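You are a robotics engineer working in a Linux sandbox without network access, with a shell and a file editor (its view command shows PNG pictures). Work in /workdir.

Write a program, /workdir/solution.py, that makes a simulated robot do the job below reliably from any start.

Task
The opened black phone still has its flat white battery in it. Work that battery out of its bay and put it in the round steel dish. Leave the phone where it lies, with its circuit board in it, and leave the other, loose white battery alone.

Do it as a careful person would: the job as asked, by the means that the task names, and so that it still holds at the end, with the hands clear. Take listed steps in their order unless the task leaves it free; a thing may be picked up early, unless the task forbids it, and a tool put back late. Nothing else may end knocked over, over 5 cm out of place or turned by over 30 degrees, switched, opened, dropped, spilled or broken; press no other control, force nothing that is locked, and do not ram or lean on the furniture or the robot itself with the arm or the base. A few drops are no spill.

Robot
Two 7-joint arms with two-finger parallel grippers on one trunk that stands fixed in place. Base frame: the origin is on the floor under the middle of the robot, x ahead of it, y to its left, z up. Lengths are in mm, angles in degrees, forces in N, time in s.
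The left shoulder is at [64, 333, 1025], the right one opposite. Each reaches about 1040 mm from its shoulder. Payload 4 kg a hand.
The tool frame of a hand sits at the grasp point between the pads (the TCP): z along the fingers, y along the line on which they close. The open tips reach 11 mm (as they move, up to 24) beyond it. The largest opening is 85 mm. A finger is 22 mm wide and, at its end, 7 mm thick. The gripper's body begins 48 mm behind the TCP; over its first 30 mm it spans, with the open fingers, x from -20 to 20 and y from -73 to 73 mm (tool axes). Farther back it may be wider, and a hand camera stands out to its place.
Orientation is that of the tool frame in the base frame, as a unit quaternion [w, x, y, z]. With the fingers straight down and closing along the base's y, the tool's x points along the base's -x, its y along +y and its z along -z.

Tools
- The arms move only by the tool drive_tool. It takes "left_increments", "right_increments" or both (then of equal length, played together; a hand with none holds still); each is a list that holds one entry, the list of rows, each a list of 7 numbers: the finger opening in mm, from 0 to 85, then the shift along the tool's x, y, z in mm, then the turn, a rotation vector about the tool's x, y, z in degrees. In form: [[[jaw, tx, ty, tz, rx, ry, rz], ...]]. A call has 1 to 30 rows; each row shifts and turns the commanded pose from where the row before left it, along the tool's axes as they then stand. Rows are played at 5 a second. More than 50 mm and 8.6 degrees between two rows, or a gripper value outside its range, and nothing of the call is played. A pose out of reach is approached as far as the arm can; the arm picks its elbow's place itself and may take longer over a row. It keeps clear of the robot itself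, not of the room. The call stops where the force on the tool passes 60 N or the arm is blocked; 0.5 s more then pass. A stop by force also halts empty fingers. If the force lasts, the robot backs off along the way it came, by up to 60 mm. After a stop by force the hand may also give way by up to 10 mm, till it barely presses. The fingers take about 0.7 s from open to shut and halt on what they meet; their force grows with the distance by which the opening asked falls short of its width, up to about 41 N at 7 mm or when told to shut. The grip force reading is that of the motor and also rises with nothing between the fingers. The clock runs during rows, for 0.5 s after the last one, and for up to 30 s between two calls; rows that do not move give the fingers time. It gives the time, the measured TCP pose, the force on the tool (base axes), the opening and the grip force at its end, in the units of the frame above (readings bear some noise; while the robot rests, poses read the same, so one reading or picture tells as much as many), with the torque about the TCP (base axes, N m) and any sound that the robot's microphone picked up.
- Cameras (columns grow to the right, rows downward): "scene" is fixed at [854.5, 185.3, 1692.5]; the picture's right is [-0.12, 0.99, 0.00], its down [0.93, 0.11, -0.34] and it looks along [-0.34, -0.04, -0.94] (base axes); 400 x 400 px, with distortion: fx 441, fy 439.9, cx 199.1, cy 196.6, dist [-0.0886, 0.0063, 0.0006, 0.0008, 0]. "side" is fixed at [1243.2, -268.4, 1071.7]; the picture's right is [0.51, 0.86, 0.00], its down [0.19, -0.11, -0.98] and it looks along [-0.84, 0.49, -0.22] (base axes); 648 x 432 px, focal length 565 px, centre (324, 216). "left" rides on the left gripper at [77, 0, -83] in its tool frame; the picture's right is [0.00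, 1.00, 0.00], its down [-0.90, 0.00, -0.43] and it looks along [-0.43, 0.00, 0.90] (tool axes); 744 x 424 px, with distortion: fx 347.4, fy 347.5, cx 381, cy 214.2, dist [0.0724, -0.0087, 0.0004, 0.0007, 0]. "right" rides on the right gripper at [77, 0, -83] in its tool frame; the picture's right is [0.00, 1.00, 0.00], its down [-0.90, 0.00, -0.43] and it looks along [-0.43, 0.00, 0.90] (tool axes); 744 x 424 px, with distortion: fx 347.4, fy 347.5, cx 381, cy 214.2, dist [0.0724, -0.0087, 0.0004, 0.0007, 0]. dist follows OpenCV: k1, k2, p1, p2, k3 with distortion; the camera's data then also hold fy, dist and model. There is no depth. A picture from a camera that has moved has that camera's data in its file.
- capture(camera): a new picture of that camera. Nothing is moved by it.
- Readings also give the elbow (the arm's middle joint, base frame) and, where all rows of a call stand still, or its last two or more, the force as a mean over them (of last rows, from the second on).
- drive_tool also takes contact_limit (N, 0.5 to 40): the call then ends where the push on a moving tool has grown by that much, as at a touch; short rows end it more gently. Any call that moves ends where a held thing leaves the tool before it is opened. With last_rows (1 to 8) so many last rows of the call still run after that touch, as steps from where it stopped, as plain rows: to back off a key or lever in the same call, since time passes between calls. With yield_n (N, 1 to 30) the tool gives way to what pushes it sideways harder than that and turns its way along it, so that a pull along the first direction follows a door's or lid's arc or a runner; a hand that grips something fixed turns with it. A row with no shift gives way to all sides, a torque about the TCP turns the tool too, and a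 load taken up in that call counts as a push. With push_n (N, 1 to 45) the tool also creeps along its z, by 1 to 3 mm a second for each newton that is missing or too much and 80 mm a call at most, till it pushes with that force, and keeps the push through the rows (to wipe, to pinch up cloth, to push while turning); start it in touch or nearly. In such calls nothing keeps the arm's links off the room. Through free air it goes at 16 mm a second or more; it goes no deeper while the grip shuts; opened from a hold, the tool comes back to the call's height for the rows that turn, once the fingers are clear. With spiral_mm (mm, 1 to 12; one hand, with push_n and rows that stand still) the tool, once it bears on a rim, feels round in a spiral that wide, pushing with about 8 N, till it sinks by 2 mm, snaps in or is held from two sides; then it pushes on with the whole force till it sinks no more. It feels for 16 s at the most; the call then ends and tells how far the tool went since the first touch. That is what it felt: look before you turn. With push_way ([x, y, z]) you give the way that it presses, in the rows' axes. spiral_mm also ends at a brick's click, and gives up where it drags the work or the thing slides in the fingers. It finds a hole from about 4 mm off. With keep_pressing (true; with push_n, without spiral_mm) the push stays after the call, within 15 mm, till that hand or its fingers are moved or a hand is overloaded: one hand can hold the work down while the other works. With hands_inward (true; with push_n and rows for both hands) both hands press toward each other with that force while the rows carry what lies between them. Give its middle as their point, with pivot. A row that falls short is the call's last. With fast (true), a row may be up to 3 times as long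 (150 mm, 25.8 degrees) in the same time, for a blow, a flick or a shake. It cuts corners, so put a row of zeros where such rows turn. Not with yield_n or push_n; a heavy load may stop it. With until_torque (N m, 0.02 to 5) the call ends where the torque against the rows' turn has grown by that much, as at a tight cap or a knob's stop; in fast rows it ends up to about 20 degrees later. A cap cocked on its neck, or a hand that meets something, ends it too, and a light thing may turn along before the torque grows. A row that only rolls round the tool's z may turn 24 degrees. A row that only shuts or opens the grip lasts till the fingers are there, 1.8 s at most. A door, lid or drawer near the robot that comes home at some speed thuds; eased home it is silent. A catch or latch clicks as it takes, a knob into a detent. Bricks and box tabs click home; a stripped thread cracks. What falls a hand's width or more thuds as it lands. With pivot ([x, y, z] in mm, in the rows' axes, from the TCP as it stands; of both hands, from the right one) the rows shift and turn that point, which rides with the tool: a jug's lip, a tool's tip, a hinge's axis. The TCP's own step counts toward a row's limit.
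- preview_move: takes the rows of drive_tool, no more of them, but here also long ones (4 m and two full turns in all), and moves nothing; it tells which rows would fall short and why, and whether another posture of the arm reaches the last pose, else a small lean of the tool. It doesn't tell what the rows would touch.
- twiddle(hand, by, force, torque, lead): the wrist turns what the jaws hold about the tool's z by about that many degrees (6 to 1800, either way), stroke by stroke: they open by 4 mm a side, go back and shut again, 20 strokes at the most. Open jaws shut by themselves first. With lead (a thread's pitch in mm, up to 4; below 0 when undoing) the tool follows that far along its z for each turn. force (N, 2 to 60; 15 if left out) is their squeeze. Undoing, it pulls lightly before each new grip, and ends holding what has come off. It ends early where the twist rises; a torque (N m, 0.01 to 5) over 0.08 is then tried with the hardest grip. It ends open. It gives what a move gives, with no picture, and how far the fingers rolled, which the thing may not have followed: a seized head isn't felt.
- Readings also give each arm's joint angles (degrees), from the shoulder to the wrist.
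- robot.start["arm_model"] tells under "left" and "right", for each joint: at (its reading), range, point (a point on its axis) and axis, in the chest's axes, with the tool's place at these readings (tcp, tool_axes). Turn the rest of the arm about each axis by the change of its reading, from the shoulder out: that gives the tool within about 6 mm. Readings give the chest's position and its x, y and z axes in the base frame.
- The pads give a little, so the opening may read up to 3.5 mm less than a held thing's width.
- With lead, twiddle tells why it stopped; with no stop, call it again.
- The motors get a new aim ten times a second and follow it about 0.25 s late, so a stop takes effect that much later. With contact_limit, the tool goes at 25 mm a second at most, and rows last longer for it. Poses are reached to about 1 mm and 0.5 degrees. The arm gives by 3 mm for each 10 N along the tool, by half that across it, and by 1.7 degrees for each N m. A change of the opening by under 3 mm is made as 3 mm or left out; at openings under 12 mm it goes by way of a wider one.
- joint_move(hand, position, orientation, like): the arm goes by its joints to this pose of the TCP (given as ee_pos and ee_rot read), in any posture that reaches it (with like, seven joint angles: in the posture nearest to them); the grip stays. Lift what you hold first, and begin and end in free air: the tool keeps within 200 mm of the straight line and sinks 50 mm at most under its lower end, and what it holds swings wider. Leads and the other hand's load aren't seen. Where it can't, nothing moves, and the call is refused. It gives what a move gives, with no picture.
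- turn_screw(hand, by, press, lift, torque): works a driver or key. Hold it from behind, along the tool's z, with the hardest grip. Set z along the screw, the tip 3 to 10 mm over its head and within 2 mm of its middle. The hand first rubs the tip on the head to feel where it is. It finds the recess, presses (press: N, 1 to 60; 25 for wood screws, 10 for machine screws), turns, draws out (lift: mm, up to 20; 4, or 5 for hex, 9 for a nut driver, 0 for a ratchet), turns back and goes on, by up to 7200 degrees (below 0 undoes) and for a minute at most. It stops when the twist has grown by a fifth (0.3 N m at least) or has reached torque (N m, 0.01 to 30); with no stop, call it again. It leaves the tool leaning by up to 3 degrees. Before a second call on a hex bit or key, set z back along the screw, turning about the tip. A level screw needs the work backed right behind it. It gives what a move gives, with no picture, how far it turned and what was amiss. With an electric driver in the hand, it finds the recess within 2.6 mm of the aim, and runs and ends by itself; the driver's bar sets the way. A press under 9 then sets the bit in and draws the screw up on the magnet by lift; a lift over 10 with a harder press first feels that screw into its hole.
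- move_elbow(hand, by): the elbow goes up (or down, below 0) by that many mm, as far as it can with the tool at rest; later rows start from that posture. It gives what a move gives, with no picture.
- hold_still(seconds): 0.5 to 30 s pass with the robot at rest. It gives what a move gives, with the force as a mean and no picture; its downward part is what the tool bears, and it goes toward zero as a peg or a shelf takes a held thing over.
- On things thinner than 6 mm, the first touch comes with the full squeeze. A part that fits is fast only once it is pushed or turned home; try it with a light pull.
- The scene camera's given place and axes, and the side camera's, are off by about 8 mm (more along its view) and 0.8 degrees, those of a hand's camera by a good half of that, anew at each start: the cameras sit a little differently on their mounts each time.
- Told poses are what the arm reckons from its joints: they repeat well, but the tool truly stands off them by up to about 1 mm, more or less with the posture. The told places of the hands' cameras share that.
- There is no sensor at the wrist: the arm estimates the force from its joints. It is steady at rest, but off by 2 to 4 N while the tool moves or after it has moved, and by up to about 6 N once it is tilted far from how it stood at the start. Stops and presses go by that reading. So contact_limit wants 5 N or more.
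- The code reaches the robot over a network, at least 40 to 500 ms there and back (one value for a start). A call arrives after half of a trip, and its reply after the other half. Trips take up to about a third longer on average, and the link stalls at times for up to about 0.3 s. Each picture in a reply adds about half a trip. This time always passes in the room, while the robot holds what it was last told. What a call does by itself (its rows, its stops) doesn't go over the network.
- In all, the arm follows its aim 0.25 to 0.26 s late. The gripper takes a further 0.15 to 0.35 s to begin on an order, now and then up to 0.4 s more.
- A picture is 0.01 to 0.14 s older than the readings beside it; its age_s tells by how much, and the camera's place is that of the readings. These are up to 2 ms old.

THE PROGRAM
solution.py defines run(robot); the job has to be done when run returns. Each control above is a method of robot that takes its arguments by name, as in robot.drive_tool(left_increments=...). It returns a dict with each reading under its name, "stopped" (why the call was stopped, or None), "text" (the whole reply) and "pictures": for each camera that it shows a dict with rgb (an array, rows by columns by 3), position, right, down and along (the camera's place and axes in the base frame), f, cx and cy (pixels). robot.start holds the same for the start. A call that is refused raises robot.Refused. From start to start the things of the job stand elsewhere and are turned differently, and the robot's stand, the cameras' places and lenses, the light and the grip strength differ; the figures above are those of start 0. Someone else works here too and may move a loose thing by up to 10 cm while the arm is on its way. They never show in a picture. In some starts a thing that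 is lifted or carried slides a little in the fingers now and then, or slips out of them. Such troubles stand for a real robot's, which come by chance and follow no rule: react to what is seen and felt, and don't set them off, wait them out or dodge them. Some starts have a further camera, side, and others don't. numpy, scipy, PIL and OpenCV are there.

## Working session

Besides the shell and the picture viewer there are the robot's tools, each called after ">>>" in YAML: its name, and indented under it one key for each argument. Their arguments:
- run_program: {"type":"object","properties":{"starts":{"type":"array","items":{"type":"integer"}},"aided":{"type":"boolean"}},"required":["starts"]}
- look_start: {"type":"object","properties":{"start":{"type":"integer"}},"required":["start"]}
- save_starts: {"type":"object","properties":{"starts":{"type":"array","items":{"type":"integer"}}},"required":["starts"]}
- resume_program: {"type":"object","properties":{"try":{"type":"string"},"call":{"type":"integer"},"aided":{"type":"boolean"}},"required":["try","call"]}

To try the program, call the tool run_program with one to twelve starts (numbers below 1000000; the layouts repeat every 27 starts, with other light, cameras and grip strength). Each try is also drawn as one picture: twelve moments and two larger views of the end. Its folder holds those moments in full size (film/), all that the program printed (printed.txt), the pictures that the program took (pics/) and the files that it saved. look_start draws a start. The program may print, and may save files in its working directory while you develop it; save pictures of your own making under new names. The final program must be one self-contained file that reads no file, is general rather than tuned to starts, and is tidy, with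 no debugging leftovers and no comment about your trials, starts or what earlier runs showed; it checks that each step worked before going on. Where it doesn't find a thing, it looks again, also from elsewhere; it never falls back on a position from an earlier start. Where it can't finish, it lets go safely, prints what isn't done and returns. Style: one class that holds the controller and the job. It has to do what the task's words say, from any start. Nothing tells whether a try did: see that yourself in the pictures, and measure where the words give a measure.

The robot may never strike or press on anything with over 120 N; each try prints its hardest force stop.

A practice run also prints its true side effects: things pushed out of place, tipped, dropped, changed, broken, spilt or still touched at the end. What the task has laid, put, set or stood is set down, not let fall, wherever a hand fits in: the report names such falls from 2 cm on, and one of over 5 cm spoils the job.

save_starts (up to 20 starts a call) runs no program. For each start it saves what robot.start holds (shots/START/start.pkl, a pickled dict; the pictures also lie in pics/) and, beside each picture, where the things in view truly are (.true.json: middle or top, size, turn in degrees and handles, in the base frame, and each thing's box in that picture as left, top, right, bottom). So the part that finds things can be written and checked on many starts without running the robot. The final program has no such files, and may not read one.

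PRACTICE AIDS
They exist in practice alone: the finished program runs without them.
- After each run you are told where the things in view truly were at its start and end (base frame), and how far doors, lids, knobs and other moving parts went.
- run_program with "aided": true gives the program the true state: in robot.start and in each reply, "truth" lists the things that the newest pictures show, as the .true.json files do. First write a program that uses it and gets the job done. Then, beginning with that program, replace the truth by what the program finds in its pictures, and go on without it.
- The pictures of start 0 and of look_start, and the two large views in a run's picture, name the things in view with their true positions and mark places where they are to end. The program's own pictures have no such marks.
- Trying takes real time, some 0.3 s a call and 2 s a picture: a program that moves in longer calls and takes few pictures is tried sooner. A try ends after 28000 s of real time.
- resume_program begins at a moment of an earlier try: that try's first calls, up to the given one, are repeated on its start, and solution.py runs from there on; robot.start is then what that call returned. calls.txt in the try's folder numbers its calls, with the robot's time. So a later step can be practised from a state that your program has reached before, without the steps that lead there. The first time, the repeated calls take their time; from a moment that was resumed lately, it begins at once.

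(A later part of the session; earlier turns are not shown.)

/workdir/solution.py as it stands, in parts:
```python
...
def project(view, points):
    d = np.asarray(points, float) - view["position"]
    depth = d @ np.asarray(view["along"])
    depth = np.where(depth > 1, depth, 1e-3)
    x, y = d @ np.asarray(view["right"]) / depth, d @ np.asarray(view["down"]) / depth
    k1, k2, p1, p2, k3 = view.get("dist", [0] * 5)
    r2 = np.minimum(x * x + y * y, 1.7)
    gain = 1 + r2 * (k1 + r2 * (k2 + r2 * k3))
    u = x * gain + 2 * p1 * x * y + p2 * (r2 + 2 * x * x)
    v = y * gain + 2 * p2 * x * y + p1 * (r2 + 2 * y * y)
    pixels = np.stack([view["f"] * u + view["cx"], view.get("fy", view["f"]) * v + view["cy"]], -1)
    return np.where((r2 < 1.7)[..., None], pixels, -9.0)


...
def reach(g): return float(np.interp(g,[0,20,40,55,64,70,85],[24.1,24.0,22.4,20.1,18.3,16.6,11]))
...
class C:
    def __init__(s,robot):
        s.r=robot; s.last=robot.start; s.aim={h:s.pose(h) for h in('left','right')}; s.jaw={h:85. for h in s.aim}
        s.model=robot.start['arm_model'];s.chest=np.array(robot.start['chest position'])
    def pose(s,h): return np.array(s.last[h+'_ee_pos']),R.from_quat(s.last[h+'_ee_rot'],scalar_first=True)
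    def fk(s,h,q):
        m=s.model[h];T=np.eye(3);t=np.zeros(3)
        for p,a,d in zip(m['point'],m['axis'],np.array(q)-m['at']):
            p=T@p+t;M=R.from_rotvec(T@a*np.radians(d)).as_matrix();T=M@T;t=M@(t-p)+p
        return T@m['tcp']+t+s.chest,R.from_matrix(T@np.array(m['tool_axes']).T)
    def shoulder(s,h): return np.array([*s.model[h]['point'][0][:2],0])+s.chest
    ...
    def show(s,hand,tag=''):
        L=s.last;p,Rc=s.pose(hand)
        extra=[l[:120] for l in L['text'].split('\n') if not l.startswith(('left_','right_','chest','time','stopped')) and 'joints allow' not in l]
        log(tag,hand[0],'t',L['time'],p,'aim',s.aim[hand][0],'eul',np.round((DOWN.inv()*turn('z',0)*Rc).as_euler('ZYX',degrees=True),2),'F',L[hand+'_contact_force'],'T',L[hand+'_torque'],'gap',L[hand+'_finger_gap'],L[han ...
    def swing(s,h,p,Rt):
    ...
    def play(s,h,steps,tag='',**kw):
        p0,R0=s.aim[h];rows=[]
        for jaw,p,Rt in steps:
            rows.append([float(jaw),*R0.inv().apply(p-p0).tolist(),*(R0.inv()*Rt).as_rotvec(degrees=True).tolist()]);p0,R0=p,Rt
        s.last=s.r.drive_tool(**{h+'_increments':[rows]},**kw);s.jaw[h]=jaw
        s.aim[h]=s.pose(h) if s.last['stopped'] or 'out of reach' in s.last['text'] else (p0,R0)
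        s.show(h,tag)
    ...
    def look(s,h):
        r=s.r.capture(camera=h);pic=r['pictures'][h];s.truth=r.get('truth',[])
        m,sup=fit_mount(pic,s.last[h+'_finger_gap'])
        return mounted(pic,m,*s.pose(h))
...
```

```bash
cd /workdir && cat > dev/job.py <<'E'
"""Works the battery out of the opened phone and lays it in the steel dish.

Only the upper half of the battery stands proud of the phone's rims, which is too little to carry it by.
So it is first pinched lightly there, raised and laid across the rims, and then taken over its whole
thickness and carried to the dish. Lengths are in mm, angles in degrees and forces in N.
"""
from types import SimpleNamespace

import cv2
import numpy as np
from scipy.optimize import least_squares
from scipy.spatial.transform import Rotation

HANDS = ("left", "right")
UP = np.array([0.0, 0.0, 1.0])

BENCH = np.array([750.0, 0.0, 760.0])  # middle of the working area, on the table top
BENCH_RADIUS = 550.0
BATTERY_WIDTH, BATTERY_THICKNESS = 63.0, 5.0
LABEL_HALF_LENGTH, LABEL_HALF_WIDTH = 39.25, 30.9  # the white part between the two yellow stripes
LABEL_HEIGHT = 9.0  # over the table, while the battery is in the phone
BAY_DEPTH = 2.5
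DISH_RADIUS, DISH_HEIGHT = 75.2, 42.0

WRIST_LENGTH, ARM_SPAN = 309.5, 728.0  # TCP to wrist; shoulder to wrist with the elbow still bent
REST = {"left": (450.0, 300.0, 1060.0), "right": (450.0, -380.0, 1060.0)}
CAMERA_PLACE = np.array([77.0, 0.0, -83.0])
CAMERA_AXES = np.array([[0.0, 1.0, 0.0], [-0.9028, 0.0, -0.43], [-0.43, 0.0, 0.9028]])
FINGER_HALF_WIDTH = 11.0
# A finger's visible edges: from, to and number of points, as (tool x, out from the pad, back from the tip).
FINGER_EDGES = [((-6, 0, 0), (7, 0, 0), 12), ((10, 2, 1.8), (10, 6, 1.8), 6),
                ((11, 6.6, 4), (11, 6.6, 35), 16), ((11, 1.5, 4), (11, 1.5, 35), 16),
                ((11, 2.5, 37.4), (11, 6.5, 37.4), 6), ((-11, 0.1, 5), (-11, 0.1, 35), 16)]

JAW_IN_BAY, JAW_CLEAR, JAW_LIGHT, JAW_FIRM = 68.0, 71.0, 62.0, 55.0
TOUCH = 6.0
ROUNDS = 14


class BatteryJob:
    """The job, the arm control and the picture analysis that it needs."""

    def __init__(self, robot):
        self.robot = robot
        self.reading = robot.start
        self.aim = {hand: self.pose(hand) for hand in HANDS}
        self.jaw = {hand: 85.0 for hand in HANDS}
        self.mount = {hand: np.zeros(6) for hand in HANDS}
        self.hand = None  # the hand that is over the table
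        self.taken_from = None  # where the hand took the battery, as long as it may hold it
        self.dish = None  # middle of the dish's rim
        self.trail = []  # where the battery is to be looked for, likeliest first

    # ------------------------------------------------------------------ the job

    def run(self):
        try:
            self.work()
            print("The battery lies in the dish.")
        except (RuntimeError, self.robot.Refused) as trouble:
            print(f"Not done: the battery is not known to be in the dish ({trouble}).")
        try:
            self.let_go()
            self.rest(self.hand)
        except (RuntimeError, self.robot.Refused) as trouble:
            print(f"Not done: the hand could not be drawn clear ({trouble}).")

    def work(self):
        self.find_dish()
        battery = self.find_phone_battery()
        for _ in range(ROUNDS):
            try:
                if battery.housed:
                    self.unseat(battery)
                else:
                    self.deliver(battery)
            except (RuntimeError, self.robot.Refused) as trouble:
                print(f"Trying again: {trouble}.")
                self.let_go()
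            battery = self.find_battery_again()
            if self.lies_in_dish(battery):
                return
        raise RuntimeError("too many tries")

    def unseat(self, battery):
        """Raises the battery out of its bay and lays it across the phone's rims, clear of the board."""
        across = battery.yaw + 90
        across += np.clip(self.fold(self.bearing(self.carrier(), battery.centre) - across), -20, 20)
        self.turn_in_place(battery, across)

    def turn_in_place(self, battery, yaw):
        """Lays the battery down where it is, with its length along the given heading."""
        leans = {hand: self.least_lean(hand, 18, [(battery.centre, battery.yaw), (battery.centre, yaw)])
                 for hand in sorted(HANDS, key=lambda hand: hand != self.hand)}
        hand = min(leans, key=leans.get)
        if np.isinf(leans[hand]):
            raise RuntimeError("the battery is out of reach")
        self.take(hand, battery, leans[hand])
        place, rotation = self.taken_from
        self.bear(place + 8 * UP, rotation, step=3)
        pivot = place + rotation.apply(self.grip_point(BATTERY_WIDTH))
        twist = self.heading(hand, battery.centre, yaw) - self.heading(hand, battery.centre, battery.yaw)
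        turned = self.turn("z", twist)
        place, rotation = pivot + turned.apply(place - pivot), turned * rotation
        self.bear(place + 8 * UP, rotation)
        self.bear(place + (BAY_DEPTH * battery.housed + 0.5) * UP, rotation, step=3)
        self.release()

    def deliver(self, battery):
        """Carries the loose battery just over the dish's rim and sets it down in the middle."""
        hand = self.carrier()
        lean = self.least_lean(hand, 20, [(battery.centre + 35 * UP, battery.yaw), (self.dish, None)])
        if np.isinf(lean):
            if np.isinf(self.least_lean(hand, 20, [(battery.centre + 35 * UP, None), (self.dish, None)])):
                raise RuntimeError("neither arm reaches both the battery and the dish")
            self.turn_in_place(battery, self.bearing(hand, battery.centre))
            return
        battery = self.take(hand, battery, lean)
        place, rotation = self.taken_from
        in_hand = rotation.inv().apply(battery.centre - place)
        carrying = self.dish[2] + BATTERY_THICKNESS + 7

        def over(spot):
            held = self.tool(self.bearing(hand, spot), lean)
            return np.r_[spot[:2], carrying] - held.apply(in_hand), held

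        self.bear(place + (carrying - battery.centre[2]) * UP, rotation, step=15)
        for spot in self.dish_spots():
            if not self.reaches(hand, *over(spot)):
                continue
            self.bear(*over(spot))
            if self.see_dish(self.look(), spot, 130):
                break
        else:
            self.let_go()
            self.find_dish()
            return
        if not self.reaches(hand, *over(self.dish), slack=4):
            raise RuntimeError("the dish is out of reach with this grip")
        self.bear(*over(self.dish))
        to_floor = carrying - BATTERY_THICKNESS - (self.dish[2] - DISH_HEIGHT)
        lowered = self.feel_down(to_floor + 4, leeway=12)
        if not self.holds():
            raise RuntimeError("the battery slipped out over the dish")
        if lowered < to_floor - 12:
            self.bear(*over(self.dish), step=15)
            raise RuntimeError("the battery did not go down into the dish")
        self.release()

    def take(self, hand, battery, lean):
        """Grips the battery across its width. Returns the battery as last seen."""
        self.use(hand, battery.centre)
        jaw = JAW_IN_BAY if battery.housed else JAW_CLEAR
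        self.go(*self.grip_pose(battery, lean, jaw, 50), jaw=jaw)
        for _ in range(3):
            self.go(*self.grip_pose(battery, lean, jaw, 14), step=15)
            seen = self.see_battery(self.look(), battery.centre, 40)
            if seen is None or seen.housed != battery.housed:
                raise RuntimeError("the battery is no longer where it was")
            moved, battery = np.linalg.norm(seen.centre - battery.centre), seen
            if moved < 6:
                break
        self.trail = [battery.centre]
        place, rotation = self.grip_pose(battery, lean, jaw, 4)
        self.go(place, rotation, step=10)
        depth = self.feel_down(11.5, leeway=7) - 4
        if depth < 1.0:
            raise RuntimeError("a finger came down on top of the battery")
        # The tips travel forward as they close; if they scraped on the rims they would ride up the battery.
        advance = (self.tip_reach(BATTERY_WIDTH) - self.tip_reach(jaw)) * np.cos(np.radians(lean))
        self.go(place - (4 + depth - advance) * UP, rotation)
        self.grip(JAW_LIGHT if battery.housed else JAW_FIRM)
        if battery.housed and not self.holds():
            self.grip(JAW_LIGHT - 3.5)
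        if not self.holds():
            raise RuntimeError("the fingers did not get hold of the battery")
        self.taken_from = self.pose(hand)
        return battery

    def bear(self, place, rotation, step=30):
        """Moves the held battery, keeping track of where it would lie if it slipped out."""
        for _ in range(3):
            arrived = self.move(place, rotation, step=step)
            self.trail.insert(0, self.on_table(self.fingertips()))
            if not self.holds():
                self.taken_from = None
                raise RuntimeError("the battery slipped out")
            if arrived:
                return
        raise RuntimeError("the way of the battery is blocked")

    def release(self):
        """Opens the fingers and draws them back the way they point."""
        self.grip(JAW_CLEAR)
        self.taken_from = None
        place, rotation = self.pose(self.hand)
        rise = BENCH[2] + DISH_HEIGHT + 15 - self.fingertips()[2]
        if rise > 0:
            self.go(place + rise * rotation.apply(UP) / rotation.apply(UP)[2], rotation, step=20)

    def let_go(self):
        """Frees the hand; a battery that it holds is set down where it was taken."""
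        if self.hand is None:
            return
        if self.taken_from is not None and self.holds():
            place, rotation = self.taken_from
            try:
                self.bear(np.r_[place[:2], max(self.aim[self.hand][0][2], place[2] + 8)], rotation)
            except RuntimeError as trouble:
                print(f"On the way back: {trouble}.")
            if self.holds():
                self.feel_down(self.aim[self.hand][0][2] - place[2] + 5, leeway=12)
        self.release()

    def lies_in_dish(self, battery):
        if np.linalg.norm((battery.centre - self.dish)[:2]) > 150 or battery.housed:
            return False
        self.go(*self.view_pose(self.hand, battery.centre, 220), jaw=85)
        view = self.look()
        seen = self.see_battery(view, battery.centre, 60)
        return (seen is not None and self.see_dish(view, seen.centre, 60)
                and np.linalg.norm((seen.centre - self.dish)[:2]) < 35 and seen.centre[2] < self.dish[2] - 15)

    # ------------------------------------------------------------------ finding things

    def find_dish(self):
        for spot in self.search_spots(DISH_HEIGHT, self.dish_guesses):
            if self.see_dish(self.look_at(spot, 280), spot, 200):
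                return
        raise RuntimeError("no dish was found")

    def find_phone_battery(self):
        """The battery that sits between a phone's boards; the loose one doesn't."""
        for spot in self.search_spots(LABEL_HEIGHT, self.phone_guesses):
            battery = self.see_battery(self.look_at(spot, 250), spot, 160, housed_only=True)
            if battery is not None:
                self.trail = [battery.centre]
                return battery
        raise RuntimeError("no phone with a battery in it was found")

    def find_battery_again(self):
        """Looks only near the way that the battery went, so as not to take the other one for it."""
        last, first = self.trail[0], self.trail[-1]
        around = [last + 80 * self.turn("z", angle).apply([1, 0, 0]) for angle in (90, 270, 0, 180)]
        for spot in [last, (last + first) / 2, first] + around:
            view = self.look_at(spot, 220, self.hand)
            for height in (0, 18, 38):
                battery = self.see_battery(view, spot + height * UP, 140)
                if battery is not None:
                    self.trail = [battery.centre]
                    return battery
        raise RuntimeError("the battery was not found again")

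    def search_spots(self, height, guesses):
        """Places worth a close look: what the fixed cameras suggest, then all of the table in reach."""
        middle = BENCH + height * UP
        for camera in ("scene", "side"):
            if camera in self.robot.start["pictures"]:
                view = self.robot.capture(camera=camera)["pictures"][camera]
                yield from guesses(view, middle, BENCH_RADIUS, 3.0)
                for hand in HANDS:
                    self.rest(hand)
        for x in (-60, 120):
            for y in (350, 120, -110, -340):
                yield middle + [x, y, 0]

    def dish_spots(self):
        """Where to look for the dish with the battery in the hand."""
        known = self.dish
        yield known
        view = self.robot.capture(camera="scene")["pictures"]["scene"]
        yield from self.dish_guesses(view, known, 110, 3.0)[:1]
        for angle in (180, 270, 0):
            yield known + 70 * self.turn("z", angle).apply([1, 0, 0])

    def see_dish(self, view, near, radius):
        """Notes where the dish is, if this picture shows it."""
        for guess in self.dish_guesses(view, np.r_[near[:2], BENCH[2] + DISH_HEIGHT], radius, 2.0):
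            centre, support = self.fit_rim(view, guess)
            if support > 0.45:
                self.dish = centre
                return True
        return False

    def see_battery(self, view, near, radius, housed_only=False):
        for centre, yaw in self.scan(view, near, radius, 1.0, self.rate_label):
            pose, (stripes, sides, corners) = self.fit_label(view, centre, yaw)
            if stripes > 0.45 and max(sides, corners) > 0.45:
                battery = SimpleNamespace(centre=pose[:3], yaw=pose[3], housed=self.is_housed(view, pose))
                if battery.housed or not housed_only:
                    return battery
        return None

    def look_at(self, spot, distance, hand=None):
        if hand is None or np.linalg.norm(spot - self.shoulder(hand)) > 950:
            hand = min(HANDS, key=lambda h: np.linalg.norm(spot - self.shoulder(h)) - 60 * (h == self.hand))
        self.use(hand, spot)
        self.go(*self.view_pose(hand, spot, distance), jaw=85)
        return self.look()

    def look(self):
        """A picture of the hand's camera, with the camera's place corrected by where it sees the fingers."""
        hand = self.hand
        picture = self.robot.capture(camera=hand)["pictures"][hand]
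        if self.taken_from is None:
            mount, support = self.fit_mount(picture, self.reading[hand + "_finger_gap"])
            if support > 0.75:
                self.mount[hand] = mount
        return self.mounted(picture, self.mount[hand], *self.pose(hand))

    # ------------------------------------------------------------------ planning

    def carrier(self):
        return min(HANDS, key=lambda hand: np.linalg.norm(self.dish - self.shoulder(hand)))

    def shoulder(self, hand):
        x, y, _ = self.robot.start["arm_model"][hand]["point"][0]
        return np.array([x, y, 0]) + self.robot.start["chest position"]

    def bearing(self, hand, spot):
        x, y, _ = spot - self.shoulder(hand)
        return np.degrees(np.arctan2(y, x))

    def heading(self, hand, spot, yaw):
        """Of the two headings along a line, the one that points away from the shoulder."""
        bearing = self.bearing(hand, spot)
        return bearing if yaw is None else bearing + self.fold(yaw - bearing)

    def reaches(self, hand, place, rotation, slack=0):
        return np.linalg.norm(place - rotation.apply(WRIST_LENGTH * UP) - self.shoulder(hand)) < ARM_SPAN + slack

    def least_lean(self, hand, start, grips):
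        """The least lean with which the hand gets over all of these (place, yaw); infinite if none does."""
        for lean in range(start, 48):
            rotations = [self.tool(self.heading(hand, spot, yaw), lean) for spot, yaw in grips]
            if all(self.reaches(hand, spot + 14 * UP - rotation.apply(self.grip_point(JAW_CLEAR)), rotation)
                   for (spot, _), rotation in zip(grips, rotations)):
                return lean
        return np.inf

    def grip_pose(self, battery, lean, jaw, height):
        """The pose with the lowest corners of the fingers that high over the battery's middle."""
        rotation = self.tool(self.heading(self.hand, battery.centre, battery.yaw), lean)
        place = battery.centre - rotation.apply(self.grip_point(jaw))
        place[2] = battery.centre[2] + height - rotation.apply([-FINGER_HALF_WIDTH, 0, self.tip_reach(jaw)])[2]
        return place, rotation

    def view_pose(self, hand, spot, distance):
        for lean in range(25, 70, 3):
            rotation = self.tool(self.bearing(hand, spot), lean)
            place = spot - rotation.apply(CAMERA_PLACE + distance * CAMERA_AXES[2])
            if self.reaches(hand, place, rotation, slack=-12):
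                break
        return place, rotation

    def elbow_up(self, hand, place, rotation):
        """Joint angles for this pose with the elbow up and the wrist unwound."""
        model = self.robot.start["arm_model"][hand]
        goal = place - self.robot.start["chest position"]

        def miss(angles):
            turned, shift = Rotation.identity(), np.zeros(3)
            for point, axis, change in zip(model["point"], model["axis"], angles - model["at"]):
                point = turned.apply(point) + shift
                joint = Rotation.from_rotvec(turned.apply(axis) * change, degrees=True)
                turned, shift = joint * turned, joint.apply(shift - point) + point
            axes = turned * Rotation.from_matrix(np.transpose(model["tool_axes"]))
            return np.r_[turned.apply(model["tcp"]) + shift - goal, 300 * (axes.inv() * rotation).as_rotvec(),
                         0.05 * angles[2]]

        guess = [self.bearing(hand, place) * model["axis"][0][2], 50, 0, 60, 0, 45, 0]
        return least_squares(miss, guess, bounds=np.transpose(model["range"]), max_nfev=60).x

    @classmethod
    def tool(cls, heading, lean):
        """Fingers down and leaning forward along the heading, with the camera ahead of them."""
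        return cls.turn("ZY", [heading, -lean]) * cls.turn("x", 180)

    @classmethod
    def grip_point(cls, jaw):
        """The point of the tool that leaning fingers grip with."""
        return np.array([3 - FINGER_HALF_WIDTH, 0, cls.tip_reach(jaw)])

    @staticmethod
    def tip_reach(jaw):
        return float(np.interp(jaw, [0, 20, 40, 55, 64, 70, 85], [24.1, 24.0, 22.4, 20.1, 18.3, 16.6, 11.0]))

    @staticmethod
    def turn(axes, angles):
        return Rotation.from_euler(axes, angles, degrees=True)

    @staticmethod
    def fold(angle):
        return (angle + 90) % 180 - 90

    @staticmethod
    def on_table(point):
        return np.r_[point[:2], BENCH[2] + LABEL_HEIGHT]

    # ------------------------------------------------------------------ arm control

    def pose(self, hand):
        w, x, y, z = self.reading[hand + "_ee_rot"]
        return np.array(self.reading[hand + "_ee_pos"]), Rotation.from_quat([x, y, z, w])

    def fingertips(self):
        place, rotation = self.pose(self.hand)
        return place + rotation.apply(self.grip_point(self.reading[self.hand + "_finger_gap"]))

    def holds(self):
        gap, force = self.reading[self.hand + "_finger_gap"], self.reading[self.hand + "_grip_force"]
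        return abs(gap - BATTERY_WIDTH) < 1.5 and force > 0.8

    def use(self, hand, spot):
        """Makes this the working hand, over the given spot, with the other one out of its way."""
        if hand == self.hand:
            return
        self.rest(HANDS[hand == "left"])
        place, rotation = self.view_pose(hand, spot, 280)
        x, y, z, w = rotation.as_quat().tolist()
        self.reading = self.robot.joint_move(hand=hand, position=place.tolist(), orientation=[w, x, y, z],
                                             like=self.elbow_up(hand, place, rotation).tolist())
        self.hand = hand
        self.aim[hand] = self.pose(hand) if self.reading["stopped"] else (place, rotation)

    def rest(self, hand):
        if hand is not None and np.linalg.norm(self.aim[hand][0] - REST[hand]) > 20:
            self.go(np.array(REST[hand]), self.aim[hand][1], hand=hand)

    def grip(self, jaw):
        self.reading = self.robot.drive_tool(**{self.hand + "_increments": [[[jaw, 0, 0, 0, 0, 0, 0]] * 2]})
        self.jaw[self.hand] = jaw

    def feel_down(self, distance, leeway):
        """Goes straight down till something is touched or the distance is used up; returns how far it went.

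        A touch more than leeway short of the distance is tried a second time, as the force is only estimated.
        """
        start, rotation = self.aim[self.hand]
        for _ in range(2):
            self.move(start - distance * UP, rotation, step=3, contact_limit=TOUCH)
            lowered = start[2] - self.pose(self.hand)[0][2]
            if lowered > distance - leeway:
                break
        return lowered

    def go(self, place, rotation, **options):
        if not self.move(place, rotation, **options):
            raise RuntimeError(f"the arm was stopped: {self.reading['stopped']}")

    def move(self, place, rotation, jaw=None, step=40, hand=None, **limits):
        """Moves the tool along a straight line. Tells whether it got there without a stop."""
        hand = hand or self.hand
        self.jaw[hand] = self.jaw[hand] if jaw is None else jaw
        start, before = self.aim[hand]
        swing = (before.inv() * rotation).as_rotvec(degrees=True)
        count = int(np.ceil(max(np.linalg.norm(place - start) / step, np.linalg.norm(swing) / 8, 1)))
        rows = []
        for index in range(count):
            axes = before * Rotation.from_rotvec(swing * index / count, degrees=True)
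            rows.append(np.r_[self.jaw[hand], axes.inv().apply(place - start) / count, swing / count].tolist())
        rows.append([self.jaw[hand], 0, 0, 0, 0, 0, 0])
        for first in range(0, len(rows), 30):
            self.reading = self.robot.drive_tool(**{hand + "_increments": [rows[first:first + 30]]}, **limits)
            if self.reading["stopped"]:
                self.aim[hand] = self.pose(hand)
                return False
        fell_short = "out of reach" in self.reading["text"]
        self.aim[hand] = self.pose(hand) if fell_short else (place, rotation)
        return True

    # ------------------------------------------------------------------ picture analysis

    @classmethod
    def phone_guesses(cls, view, middle, radius, cell):
        return [centre for centre, _ in cls.scan(view, middle, radius, cell, cls.rate_phone)][:2]

    @classmethod
    def dish_guesses(cls, view, middle, radius, cell):
        """Middles of grey discs of the dish's size on a coloured ground, best first."""
        rgb, seen, points = cls.plan_view(view, middle, radius + DISH_RADIUS + 20, cell)
        ticks = np.arange(-int(95 / cell), int(95 / cell) + 1) * cell
        beyond = np.hypot(*np.meshgrid(ticks, ticks)) - DISH_RADIUS

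        def grey_and_seen(mask):
            grey, share = (cv2.filter2D(layer, -1, (mask / mask.sum()).astype(np.float32),
                                        borderType=cv2.BORDER_CONSTANT) for layer in (cls.greyish(rgb) * seen, seen))
            return grey / (share + 1e-3), share

        (disc, disc_seen), (ring, ring_seen) = grey_and_seen(beyond < -4), grey_and_seen((beyond > 3) & (beyond < 18))
        score = (2 * disc - 1 - ring) * ring_seen * (disc_seen > 0.4)
        score *= np.linalg.norm(points - middle, axis=-1) < radius
        return [points[peak] for peak in cls.peaks(score, 2, 80 / cell)]

    @classmethod
    def scan(cls, view, middle, radius, cell, rate):
        """Slides and turns a pattern of boxes over the table; gives the best rated (place, yaw)."""
        rgb, seen, points = cls.plan_view(view, middle, radius + 70, cell)
        white = cls.whiteness(rgb)
        layers = np.dstack([white, white ** 2, cls.yellowness(rgb), cls.greyish(rgb)])
        size = len(rgb)
        best, yaws = np.zeros((size, size), np.float32), np.zeros((size, size))
        for yaw in range(0, 180, 3):
            warp = cv2.getRotationMatrix2D((size // 2, size // 2), yaw, 1)
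            turned, shown = (cv2.warpAffine(image, warp, (size, size)) for image in (layers, seen))

            def boxes(length, width, along=0, across=0, image=turned):
                """The layers' means over the box in the middle, or over a pair of boxes on both sides of it."""
                mean = cv2.blur(image, (int(length / cell) // 2 * 2 + 1, int(width / cell) // 2 * 2 + 1))
                mean = np.moveaxis(np.atleast_3d(mean), 2, 0)
                shift = np.round(np.array([across, along]) / cell).astype(int)
                return [np.roll(mean, side * shift, (1, 2)) for side in (-1, 1)] if shift.any() else mean

            score = rate(boxes) * (boxes(86, 64, image=shown)[0] > 0.97)
            score = cv2.warpAffine(score, warp, (size, size), flags=cv2.INTER_LINEAR | cv2.WARP_INVERSE_MAP)
            yaws[score > best] = yaw
            best = np.maximum(best, score)
        best *= np.linalg.norm(points - middle, axis=-1) < radius
        return [(points[peak], yaws[peak]) for peak in cls.peaks(best, 4, 50 / cell)]

    @staticmethod
    def rate_label(boxes):
        """An even white field between two yellow stripes."""
        white, square, yellow, grey = boxes(72, 56)
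        score = np.minimum(*[white - end[0] + end[2] - yellow for end in boxes(2, 62, along=41)])
        score += sum(np.clip(white - side[0], -20, 0.6 * white) for side in boxes(76, 4, across=35)) / 4
        score -= 2 * np.sqrt(np.maximum(square - white ** 2, 0))
        return score * grey ** 2 / (white + 40)

    @staticmethod
    def rate_phone(boxes):
        """A white field between two dark boards, with a coloured ground along both sides."""
        white, _, _, grey = boxes(72, 56)
        boards = np.minimum(*[np.maximum(white - end[0], 0) * end[3] for end in boxes(18, 56, along=54)])
        return grey * boards / (white + 40) * np.minimum(*[1 - side[3] for side in boxes(110, 12, across=48)])

    @classmethod
    def is_housed(cls, view, pose):
        """Whether the phone's dark boards lie beyond the battery's ends, as far as those are in view."""
        def colour(start, end):
            patch = np.mgrid[start:end:8j, -24:24:16j, 0:1].reshape(3, -1).T
            pixels = cls.project(view, pose[:3] + cls.turn("z", pose[3]).apply(patch))
            pixels = pixels[cls.in_picture(view, pixels, 1)]
            return np.median(cls.sample(view["rgb"], pixels[None])[0], axis=0) if len(pixels) > 40 else None

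        white = cls.whiteness(colour(-30, 30))
        ends = [end for end in (colour(48, 62), colour(-62, -48)) if end is not None]
        return bool(ends) and all(end.max() < 0.75 * white and cls.greyness(end) > 0.4 for end in ends)

    @classmethod
    def fit_label(cls, view, centre, yaw):
        """The label's pose (x, y, z, yaw, pitch, roll), and how well stripes, sides and stripe ends match."""
        length, width = LABEL_HALF_LENGTH, LABEL_HALF_WIDTH
        in_stripes = np.outer([-1, 1], np.linspace(40.3, 41.7, 5)).ravel()
        marks = []
        for side in (-1, 1):
            marks += [(side * length, v, 0, 0, side, 0, 0) for v in np.linspace(-28, 28, 16)]
            marks += [(u, side * width, 0, -side, 0, 0, 1) for u in np.linspace(-36, 36, 12)]
            marks += [(u, side * width, 0, -side, 0, 0, 2) for u in in_stripes]
        points, tangents, kinds = np.split(np.array(marks), [3, 6], axis=1)
        inside = cls.project(view, centre + cls.turn("z", yaw).apply(0.7 * points))
        contrast = 0.25 * np.median(cls.whiteness(cls.sample(view["rgb"], inside[None]))) + 1

        def outline(pose):
            rotation = cls.turn("ZYX", pose[3:])
            return cls.edge_pixels(view, pose[:3] + rotation.apply(points), rotation.apply(tangents))

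        def strength(inner, outer):
            whiter, yellower = (shade(inner) - shade(outer) for shade in (cls.whiteness, cls.yellowness))
            return np.choose(kinds.astype(int), [-yellower, 0.6 * whiter, 1.5 * yellower]) / contrast

        scale = view["f"] / np.linalg.norm(centre - view["position"])
        pose, support = cls.fit_edges(view, outline, strength, np.r_[centre, yaw, 0, 0], [9, 9, 4, 9, 1.5, 1.5],
                                      (4 * scale, 2.5 * scale, 2.5, 2.5))
        return pose, [support[kinds[:, 0] == kind].mean() for kind in range(3)]

    @classmethod
    def fit_rim(cls, view, centre):
        """The middle of the dish's rim, and the share of the rim that the picture bears out."""
        radial = cls.turn("z", np.arange(0, 360, 4)[:, None]).apply([1, 0, 0])
        scale = view["f"] / np.linalg.norm(centre - view["position"])
        centre, support = cls.fit_edges(
            view, lambda middle: cls.edge_pixels(view, middle + DISH_RADIUS * radial, np.cross(UP, radial)),
            lambda inner, outer: (cls.greyness(inner) - cls.greyness(outer)) / 0.12,
            centre, [20, 20, 1], (8 * scale, 4 * scale, 3))
        return centre, support.mean()

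    @classmethod
    def fit_mount(cls, picture, gap):
        """How the camera sits off its nominal place (shift, turn), judged by the fingers' edges."""
        points, tangents = [], []
        for side in (-1, 1):
            for start, end, count in FINGER_EDGES:
                edge = (np.linspace(start, end, count) + [0, gap / 2, -cls.tip_reach(gap)]) * [1, side, -1]
                points += list(edge)
                tangents += [edge[1] - edge[0]] * count
        points, tangents = np.array(points), np.array(tangents)

        def outline(mount):
            return cls.edge_pixels(cls.mounted(picture, mount), points, tangents)

        def strength(inner, outer):
            return np.linalg.norm(np.sqrt(outer) - np.sqrt(inner), axis=-1) / 0.6

        shifts = np.mgrid[-10:11, -10:11, -20:21:2].reshape(3, -1).T @ CAMERA_AXES
        pixels = cls.project(cls.mounted(picture, np.zeros(6)), points - shifts[:, None])
        normals = outline(np.zeros(6))[1]
        image = cv2.GaussianBlur(picture["rgb"].astype(np.float32), (0, 0), 1.3)
        score = np.sqrt(strength(cls.sample(image, pixels - normals), cls.sample(image, pixels + normals))).mean(1)
        mount, support = cls.fit_edges(picture, outline, strength, np.r_[shifts[score.argmax()], 0, 0, 0],
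                                       [9, 9, 9, 0.4, 0.4, 0.4], (4, 2.5, 2))
        return mount, support.mean()

    @classmethod
    def fit_edges(cls, view, outline, strength, guess, slack, spans):
        """Draws an outline to the strongest edges within each span (pixels) in turn.

        Returns the outline's values and, for each of its points, how well it lies on an edge (0 to 1).
        """
        image = cv2.GaussianBlur(view["rgb"].astype(np.float32), (0, 0), 0.8)
        fit = np.array(guess, float)
        for span in spans:
            pixels, normals = outline(fit)
            offsets = np.arange(-span, span + 0.01, 0.25)
            power = strength(*(cls.sample(image, pixels[:, None] + (offsets[:, None] + step) * normals[:, None])
                               for step in (-0.8, 0.8)))
            top = power.argmax(1)
            found = pixels + offsets[top, None] * normals
            weight = np.clip(power.max(1), 0, 1) * (top > 0) * (top < len(offsets) - 1)
            weight *= cls.in_picture(view, pixels, span + 1)

            def misses(values):
                return ((outline(values)[0] - found) * normals).sum(1)

            fit = least_squares(lambda values: np.r_[weight * misses(values), (values - guess) / slack], fit,
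                                loss="cauchy", f_scale=0.7).x
        return fit, weight * (abs(misses(fit)) < 1.5)

    @classmethod
    def edge_pixels(cls, view, points, tangents):
        """Where edge points fall in the picture, and the edges' normals there."""
        pixels = cls.project(view, points)
        step = cls.project(view, points + tangents) - pixels
        return pixels, step[:, ::-1] * [-1, 1] / (np.linalg.norm(step, axis=1)[:, None] + 1e-9)

    @classmethod
    def plan_view(cls, view, middle, radius, cell):
        """The picture redrawn on the level plane through middle: colours, what is in view, and the points."""
        ticks = np.arange(-round(radius / cell), round(radius / cell) + 1) * cell
        x, y = np.meshgrid(ticks, ticks)
        points = middle + np.stack([x, y, 0 * x], -1)
        pixels = cls.project(view, points)
        blur = max(0.5, 0.4 * cell * view["f"] / np.linalg.norm(middle - view["position"]))
        rgb = cls.sample(cv2.GaussianBlur(view["rgb"].astype(np.float32), (0, 0), blur), pixels)
        return rgb, cls.in_picture(view, pixels, 0).astype(np.float32), points

    @staticmethod
    def mounted(picture, mount, place=np.zeros(3), rotation=Rotation.identity()):
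        right, down, along = (rotation * Rotation.from_rotvec(mount[3:], degrees=True)).apply(CAMERA_AXES)
        position = place + rotation.apply(CAMERA_PLACE + mount[:3])
        return dict(picture, position=position, right=right, down=down, along=along)

    @staticmethod
    def project(view, points):
        """The pixels of points; those far outside the lens's field get a pixel off the picture."""
        rays = (points - view["position"]) @ np.transpose([view["right"], view["down"], view["along"]])
        x, y = (rays[..., axis] / np.maximum(rays[..., 2], 1e-3) for axis in (0, 1))
        k1, k2, p1, p2, k3 = view.get("dist", [0] * 5)
        square = np.minimum(x * x + y * y, 1.7)
        gain = 1 + square * (k1 + square * (k2 + square * k3))
        u = x * gain + 2 * p1 * x * y + p2 * (square + 2 * x * x)
        v = y * gain + 2 * p2 * x * y + p1 * (square + 2 * y * y)
        pixels = np.stack([view["f"] * u + view["cx"], view.get("fy", view["f"]) * v + view["cy"]], -1)
        return np.where(square[..., None] < 1.7, pixels, -9.0)

    @staticmethod
    def in_picture(view, pixels, margin):
        return ((pixels >= margin) & (pixels <= np.array(view["rgb"].shape[1::-1]) - 1 - margin)).all(-1)

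    @staticmethod
    def sample(image, pixels):
        pixels = pixels.astype(np.float32)
        return cv2.remap(image, pixels[..., 0], pixels[..., 1], cv2.INTER_LINEAR)

    @staticmethod
    def peaks(score, count, spacing):
        score = score.astype(np.float32)
        for _ in range(count):
            row, column = np.unravel_index(score.argmax(), score.shape)
            if score[row, column] < 0.1:
                return
            yield row, column
            cv2.circle(score, (int(column), int(row)), int(spacing), 0, -1)

    @staticmethod
    def whiteness(rgb):
        return np.minimum(np.minimum(rgb[..., 0], rgb[..., 1]), rgb[..., 2])

    @staticmethod
    def yellowness(rgb):
        return np.maximum(np.minimum(rgb[..., 0], rgb[..., 1]) - rgb[..., 2], 0)

    @classmethod
    def greyness(cls, rgb):
        return cls.whiteness(rgb) / (np.maximum(np.maximum(rgb[..., 0], rgb[..., 1]), rgb[..., 2]) + 4)

    @classmethod
    def greyish(cls, rgb):
        return np.clip((cls.greyness(rgb) - 0.4) / 0.25, 0, 1)


def run(robot):
    BatteryJob(robot).run()
E
cat > dev/wrap.py <<'E'


import sys as _sys, traceback as _tb
np.set_printoptions(suppress=True,precision=1,linewidth=250)
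def log(*a):
    with open('log.txt','a') as f: print(*a,file=f)
class Spy:
    def __init__(s,r): s.r=r;s.start=r.start;s.Refused=r.Refused;s.n=0
    def __getattr__(s,name):
        def call(**kw):
            s.n+=1;who='>'.join([f.name for f in _tb.extract_stack()[:-1] if f.name not in('run','work','move','<module>','call','go','w','<genexpr>')][-3:])
            try: L=getattr(s.r,name)(**kw)
            except s.Refused as e: log(s.n,who,'REFUSED',e);raise
            if name=='capture':
                log(s.n,who,'cap',kw['camera'],[(t['name'][-7:],t['centre'],t['yaw'],t['tilt']) for t in L.get('truth',[]) if t['name'] in('phone battery','opened phone','steel parts dish')] or '');return L
            h=kw.get('hand') or [k[:-11] for k in kw if k.endswith('_increments')][0]
            extra=[l[:140] for l in L['text'].split('\n') if not l.startswith(('left_','right_','chest','time','stopped')) and 'joints allow' not in l]
            log(s.n,who,h[0],'t',L['time'],L[h+'_ee_pos'],'F',L[h+'_contact_force'],'gap',L[h+'_finger_gap'],L[h+'_grip_force'],'q',np.round(L[h+'_joint angles']).astype(int).tolist(),(L['stopped'] or '')[:70],extra or '')
            return L
        return call
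def _spy(name):
    f=getattr(BatteryJob,name)
    def w(*a,**k):
        r=f(*a[1:],**k);log('     ',name,r[0],np.round(r[1],2).tolist()) if isinstance(r,tuple) else log('     ',name,r);return r
    setattr(BatteryJob,name,w)
for _n in('fit_label','fit_rim','is_housed'): _spy(_n)
_print=print
def print(*a):
    _print(*a)
    if 'file' not in a: log('PRINT',*a)
def log(*a):
    with open('log.txt','a') as f: _print(*a,file=f)
def run(robot):
    BatteryJob(Spy(robot)).run()
E
cat dev/job.py dev/wrap.py > solution.py && python -c "
import solution as s,numpy as np
J=s.BatteryJob
print(J.tool(0,25).as_matrix().round(2), J.tool(-92,18).as_matrix().round(2))"; rm -f log.txt
```

```text
[[ 0.9 -0.   0.4]
 [ 0.  -1.  -0. ]
 [ 0.4  0.  -0.9]] [[-0.  -1.  -0. ]
 [-0.9  0.  -0.3]
 [ 0.3  0.  -0.9]]
```

>>> run_program:
  starts: [0,25,20]
  aided: true

```text
start 0: the program ran to its end; ended at 472 s after 284 calls; force stops 0; side effects: none; picture: runs/018_start0/film.png
truly, at the start (base frame, mm): phone battery middle [755.0, 34.0, 767.0], turned -92.0 degrees; steel parts dish middle [697.0, 360.0, 781.0], turned -168.0 degrees; sprung arm of the tweezers middle [738.0, -97.0, 767.0], turned to 4.2 degrees (shut 4.0, open 0.0); steel tweezers middle [740.0, -95.0, 763.0], turned 52.0 degrees
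truly, at the end (base frame, mm): phone battery middle [763.0, 29.0, 769.0], turned -20.0 degrees; steel parts dish middle [697.0, 360.0, 781.0], turned -168.0 degrees; swollen battery middle [675.0, -599.0, 764.0], turned -82.0 degrees; camera gasket middle [764.0, 193.0, 763.0], turned -58.0 degrees
truly, parts that move: sprung arm of the tweezers turns from 4 (shut) to 0 (open) degrees: 4.2 at the start, 4.2 to 4.2 on the way, 4.2 at the end
Trying again: the battery did not go down into the dish.
Trying again: the battery did not go down into the dish.
Trying again: the battery did not go down into the dish.
Trying again: the battery did not go down into the dish.
Trying again: the battery did not go down into the dish.
Trying again: the battery did not go down into the dish.
Trying again: the battery did not go down into the dish.
Trying again: the battery did not go down into the dish.
Trying again: the battery did not go down into the dish.
Trying again: the battery did not go down into the dish.
Trying again: the battery did not go down into the dish.
Trying again: the battery did not go down into the dish.
Trying again: the battery did not go down into the dish.
Not done: the battery is not known to be in the dish (too many tries).

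start 25: the program ran to its end; ended at 216 s after 147 calls; force stops 0; side effects: phone battery was let fall 3 cm into its place; picture: runs/018_start25/film.png
truly, at the start (base frame, mm): phone battery middle [673.0, -183.0, 767.0], turned -92.0 degrees; steel parts dish middle [941.0, 60.0, 781.0], turned 92.0 degrees; camera gasket middle [682.0, -24.0, 763.0], turned -58.0 degrees; sprung arm of the tweezers middle [656.0, -314.0, 767.0], turned to 4.2 degrees (shut 4.0, open 0.0); steel tweezers middle [657.0, -312.0, 763.0], turned 52.0 degrees
truly, at the end (base frame, mm): phone battery middle [803.0, -59.0, 768.0], turned 166.0 degrees; steel parts dish middle [941.0, 60.0, 781.0], turned 92.0 degrees; sprung arm of the tweezers middle [656.0, -314.0, 767.0], turned to 4.2 degrees (shut 4.0, open 0.0); steel tweezers middle [658.0, -312.0, 763.0], turned 52.0 degrees; pry tool middle [726.0, -307.0, 763.0], turned -126.0 degrees; opened phone middle [674.0, -170.0, 765.0], turned -92.0 degrees; back cover middle [761.0, -412.0, 761.0], turned -180.0 degrees; inner frame middle [765.0, -409.0, 766.0], turned 179.0 degrees; swollen battery middle [625.0, -649.0, 764.0], turned -82.0 degrees; screwdriver swivel cap middle [784.0, -342.0, 770.0], turned to -0.0 degrees (shut 0.0, open 360.0)
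truly, parts that move: sprung arm of the tweezers turns from 4 (shut) to 0 (open) degrees: 4.2 at the start, 4.2 to 4.2 on the way, 4.2 at the end; screwdriver swivel cap turns from 0 (shut) to 360 (open) degrees: -0 at the start, -0 to -0 on the way, -0 at the end
Trying again: the battery slipped out.
Trying again: the battery slipped out.
Trying again: the battery slipped out.
Trying again: the battery did not go down into the dish.
On the way back: the battery slipped out.
Trying again: the battery is no longer where it was.
Trying again: the battery is no longer where it was.
Trying again: the battery is no longer where it was.
Trying again: the battery is no longer where it was.
Trying again: the battery is no longer where it was.
Trying again: the battery is no longer where it was.
Trying again: the battery is no longer where it was.
Trying again: the battery is no longer where it was.
Trying again: the battery is no longer where it was.
Not done: the battery is not known to be in the dish (too many tries).

start 20: the program ran to its end; ended at 82 s after 53 calls; force stops 0; side effects: none; picture: runs/018_start20/film.png
truly, at the start (base frame, mm): phone battery middle [673.0, 48.0, 767.0], turned -92.0 degrees; steel parts dish middle [721.0, 367.0, 781.0], turned -53.0 degrees; sprung arm of the tweezers middle [656.0, -83.0, 767.0], turned to 4.2 degrees (shut 4.0, open 0.0); steel tweezers middle [658.0, -81.0, 763.0], turned 52.0 degrees; opened phone middle [673.0, 61.0, 765.0], turned -92.0 degrees; pry tool middle [726.0, -76.0, 763.0], turned -126.0 degrees; main board middle [675.0, 116.0, 766.0], turned -92.0 degrees; repair mat middle [725.0, 39.0, 762.0], turned -90.0 degrees
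truly, at the end (base frame, mm): phone battery middle [722.0, 360.0, 776.0], turned 71.0 degrees; steel parts dish middle [721.0, 367.0, 781.0], turned -53.0 degrees; camera gasket middle [682.0, 207.0, 763.0], turned -58.0 degrees; board screw middle [672.0, 119.0, 764.0], turned -92.0 degrees; main board middle [675.0, 116.0, 766.0], turned -92.0 degrees; swollen battery middle [625.0, -649.0, 764.0], turned -82.0 degrees; opened phone middle [673.0, 61.0, 765.0], turned -92.0 degrees; speaker cover middle [753.0, 164.0, 763.0], turned -104.0 degrees
truly, parts that move: sprung arm of the tweezers turns from 4 (shut) to 0 (open) degrees: 4.2 at the start, 4.2 to 4.2 on the way, 4.2 at the end
Trying again: the battery slipped out.
The battery lies in the dish.
```

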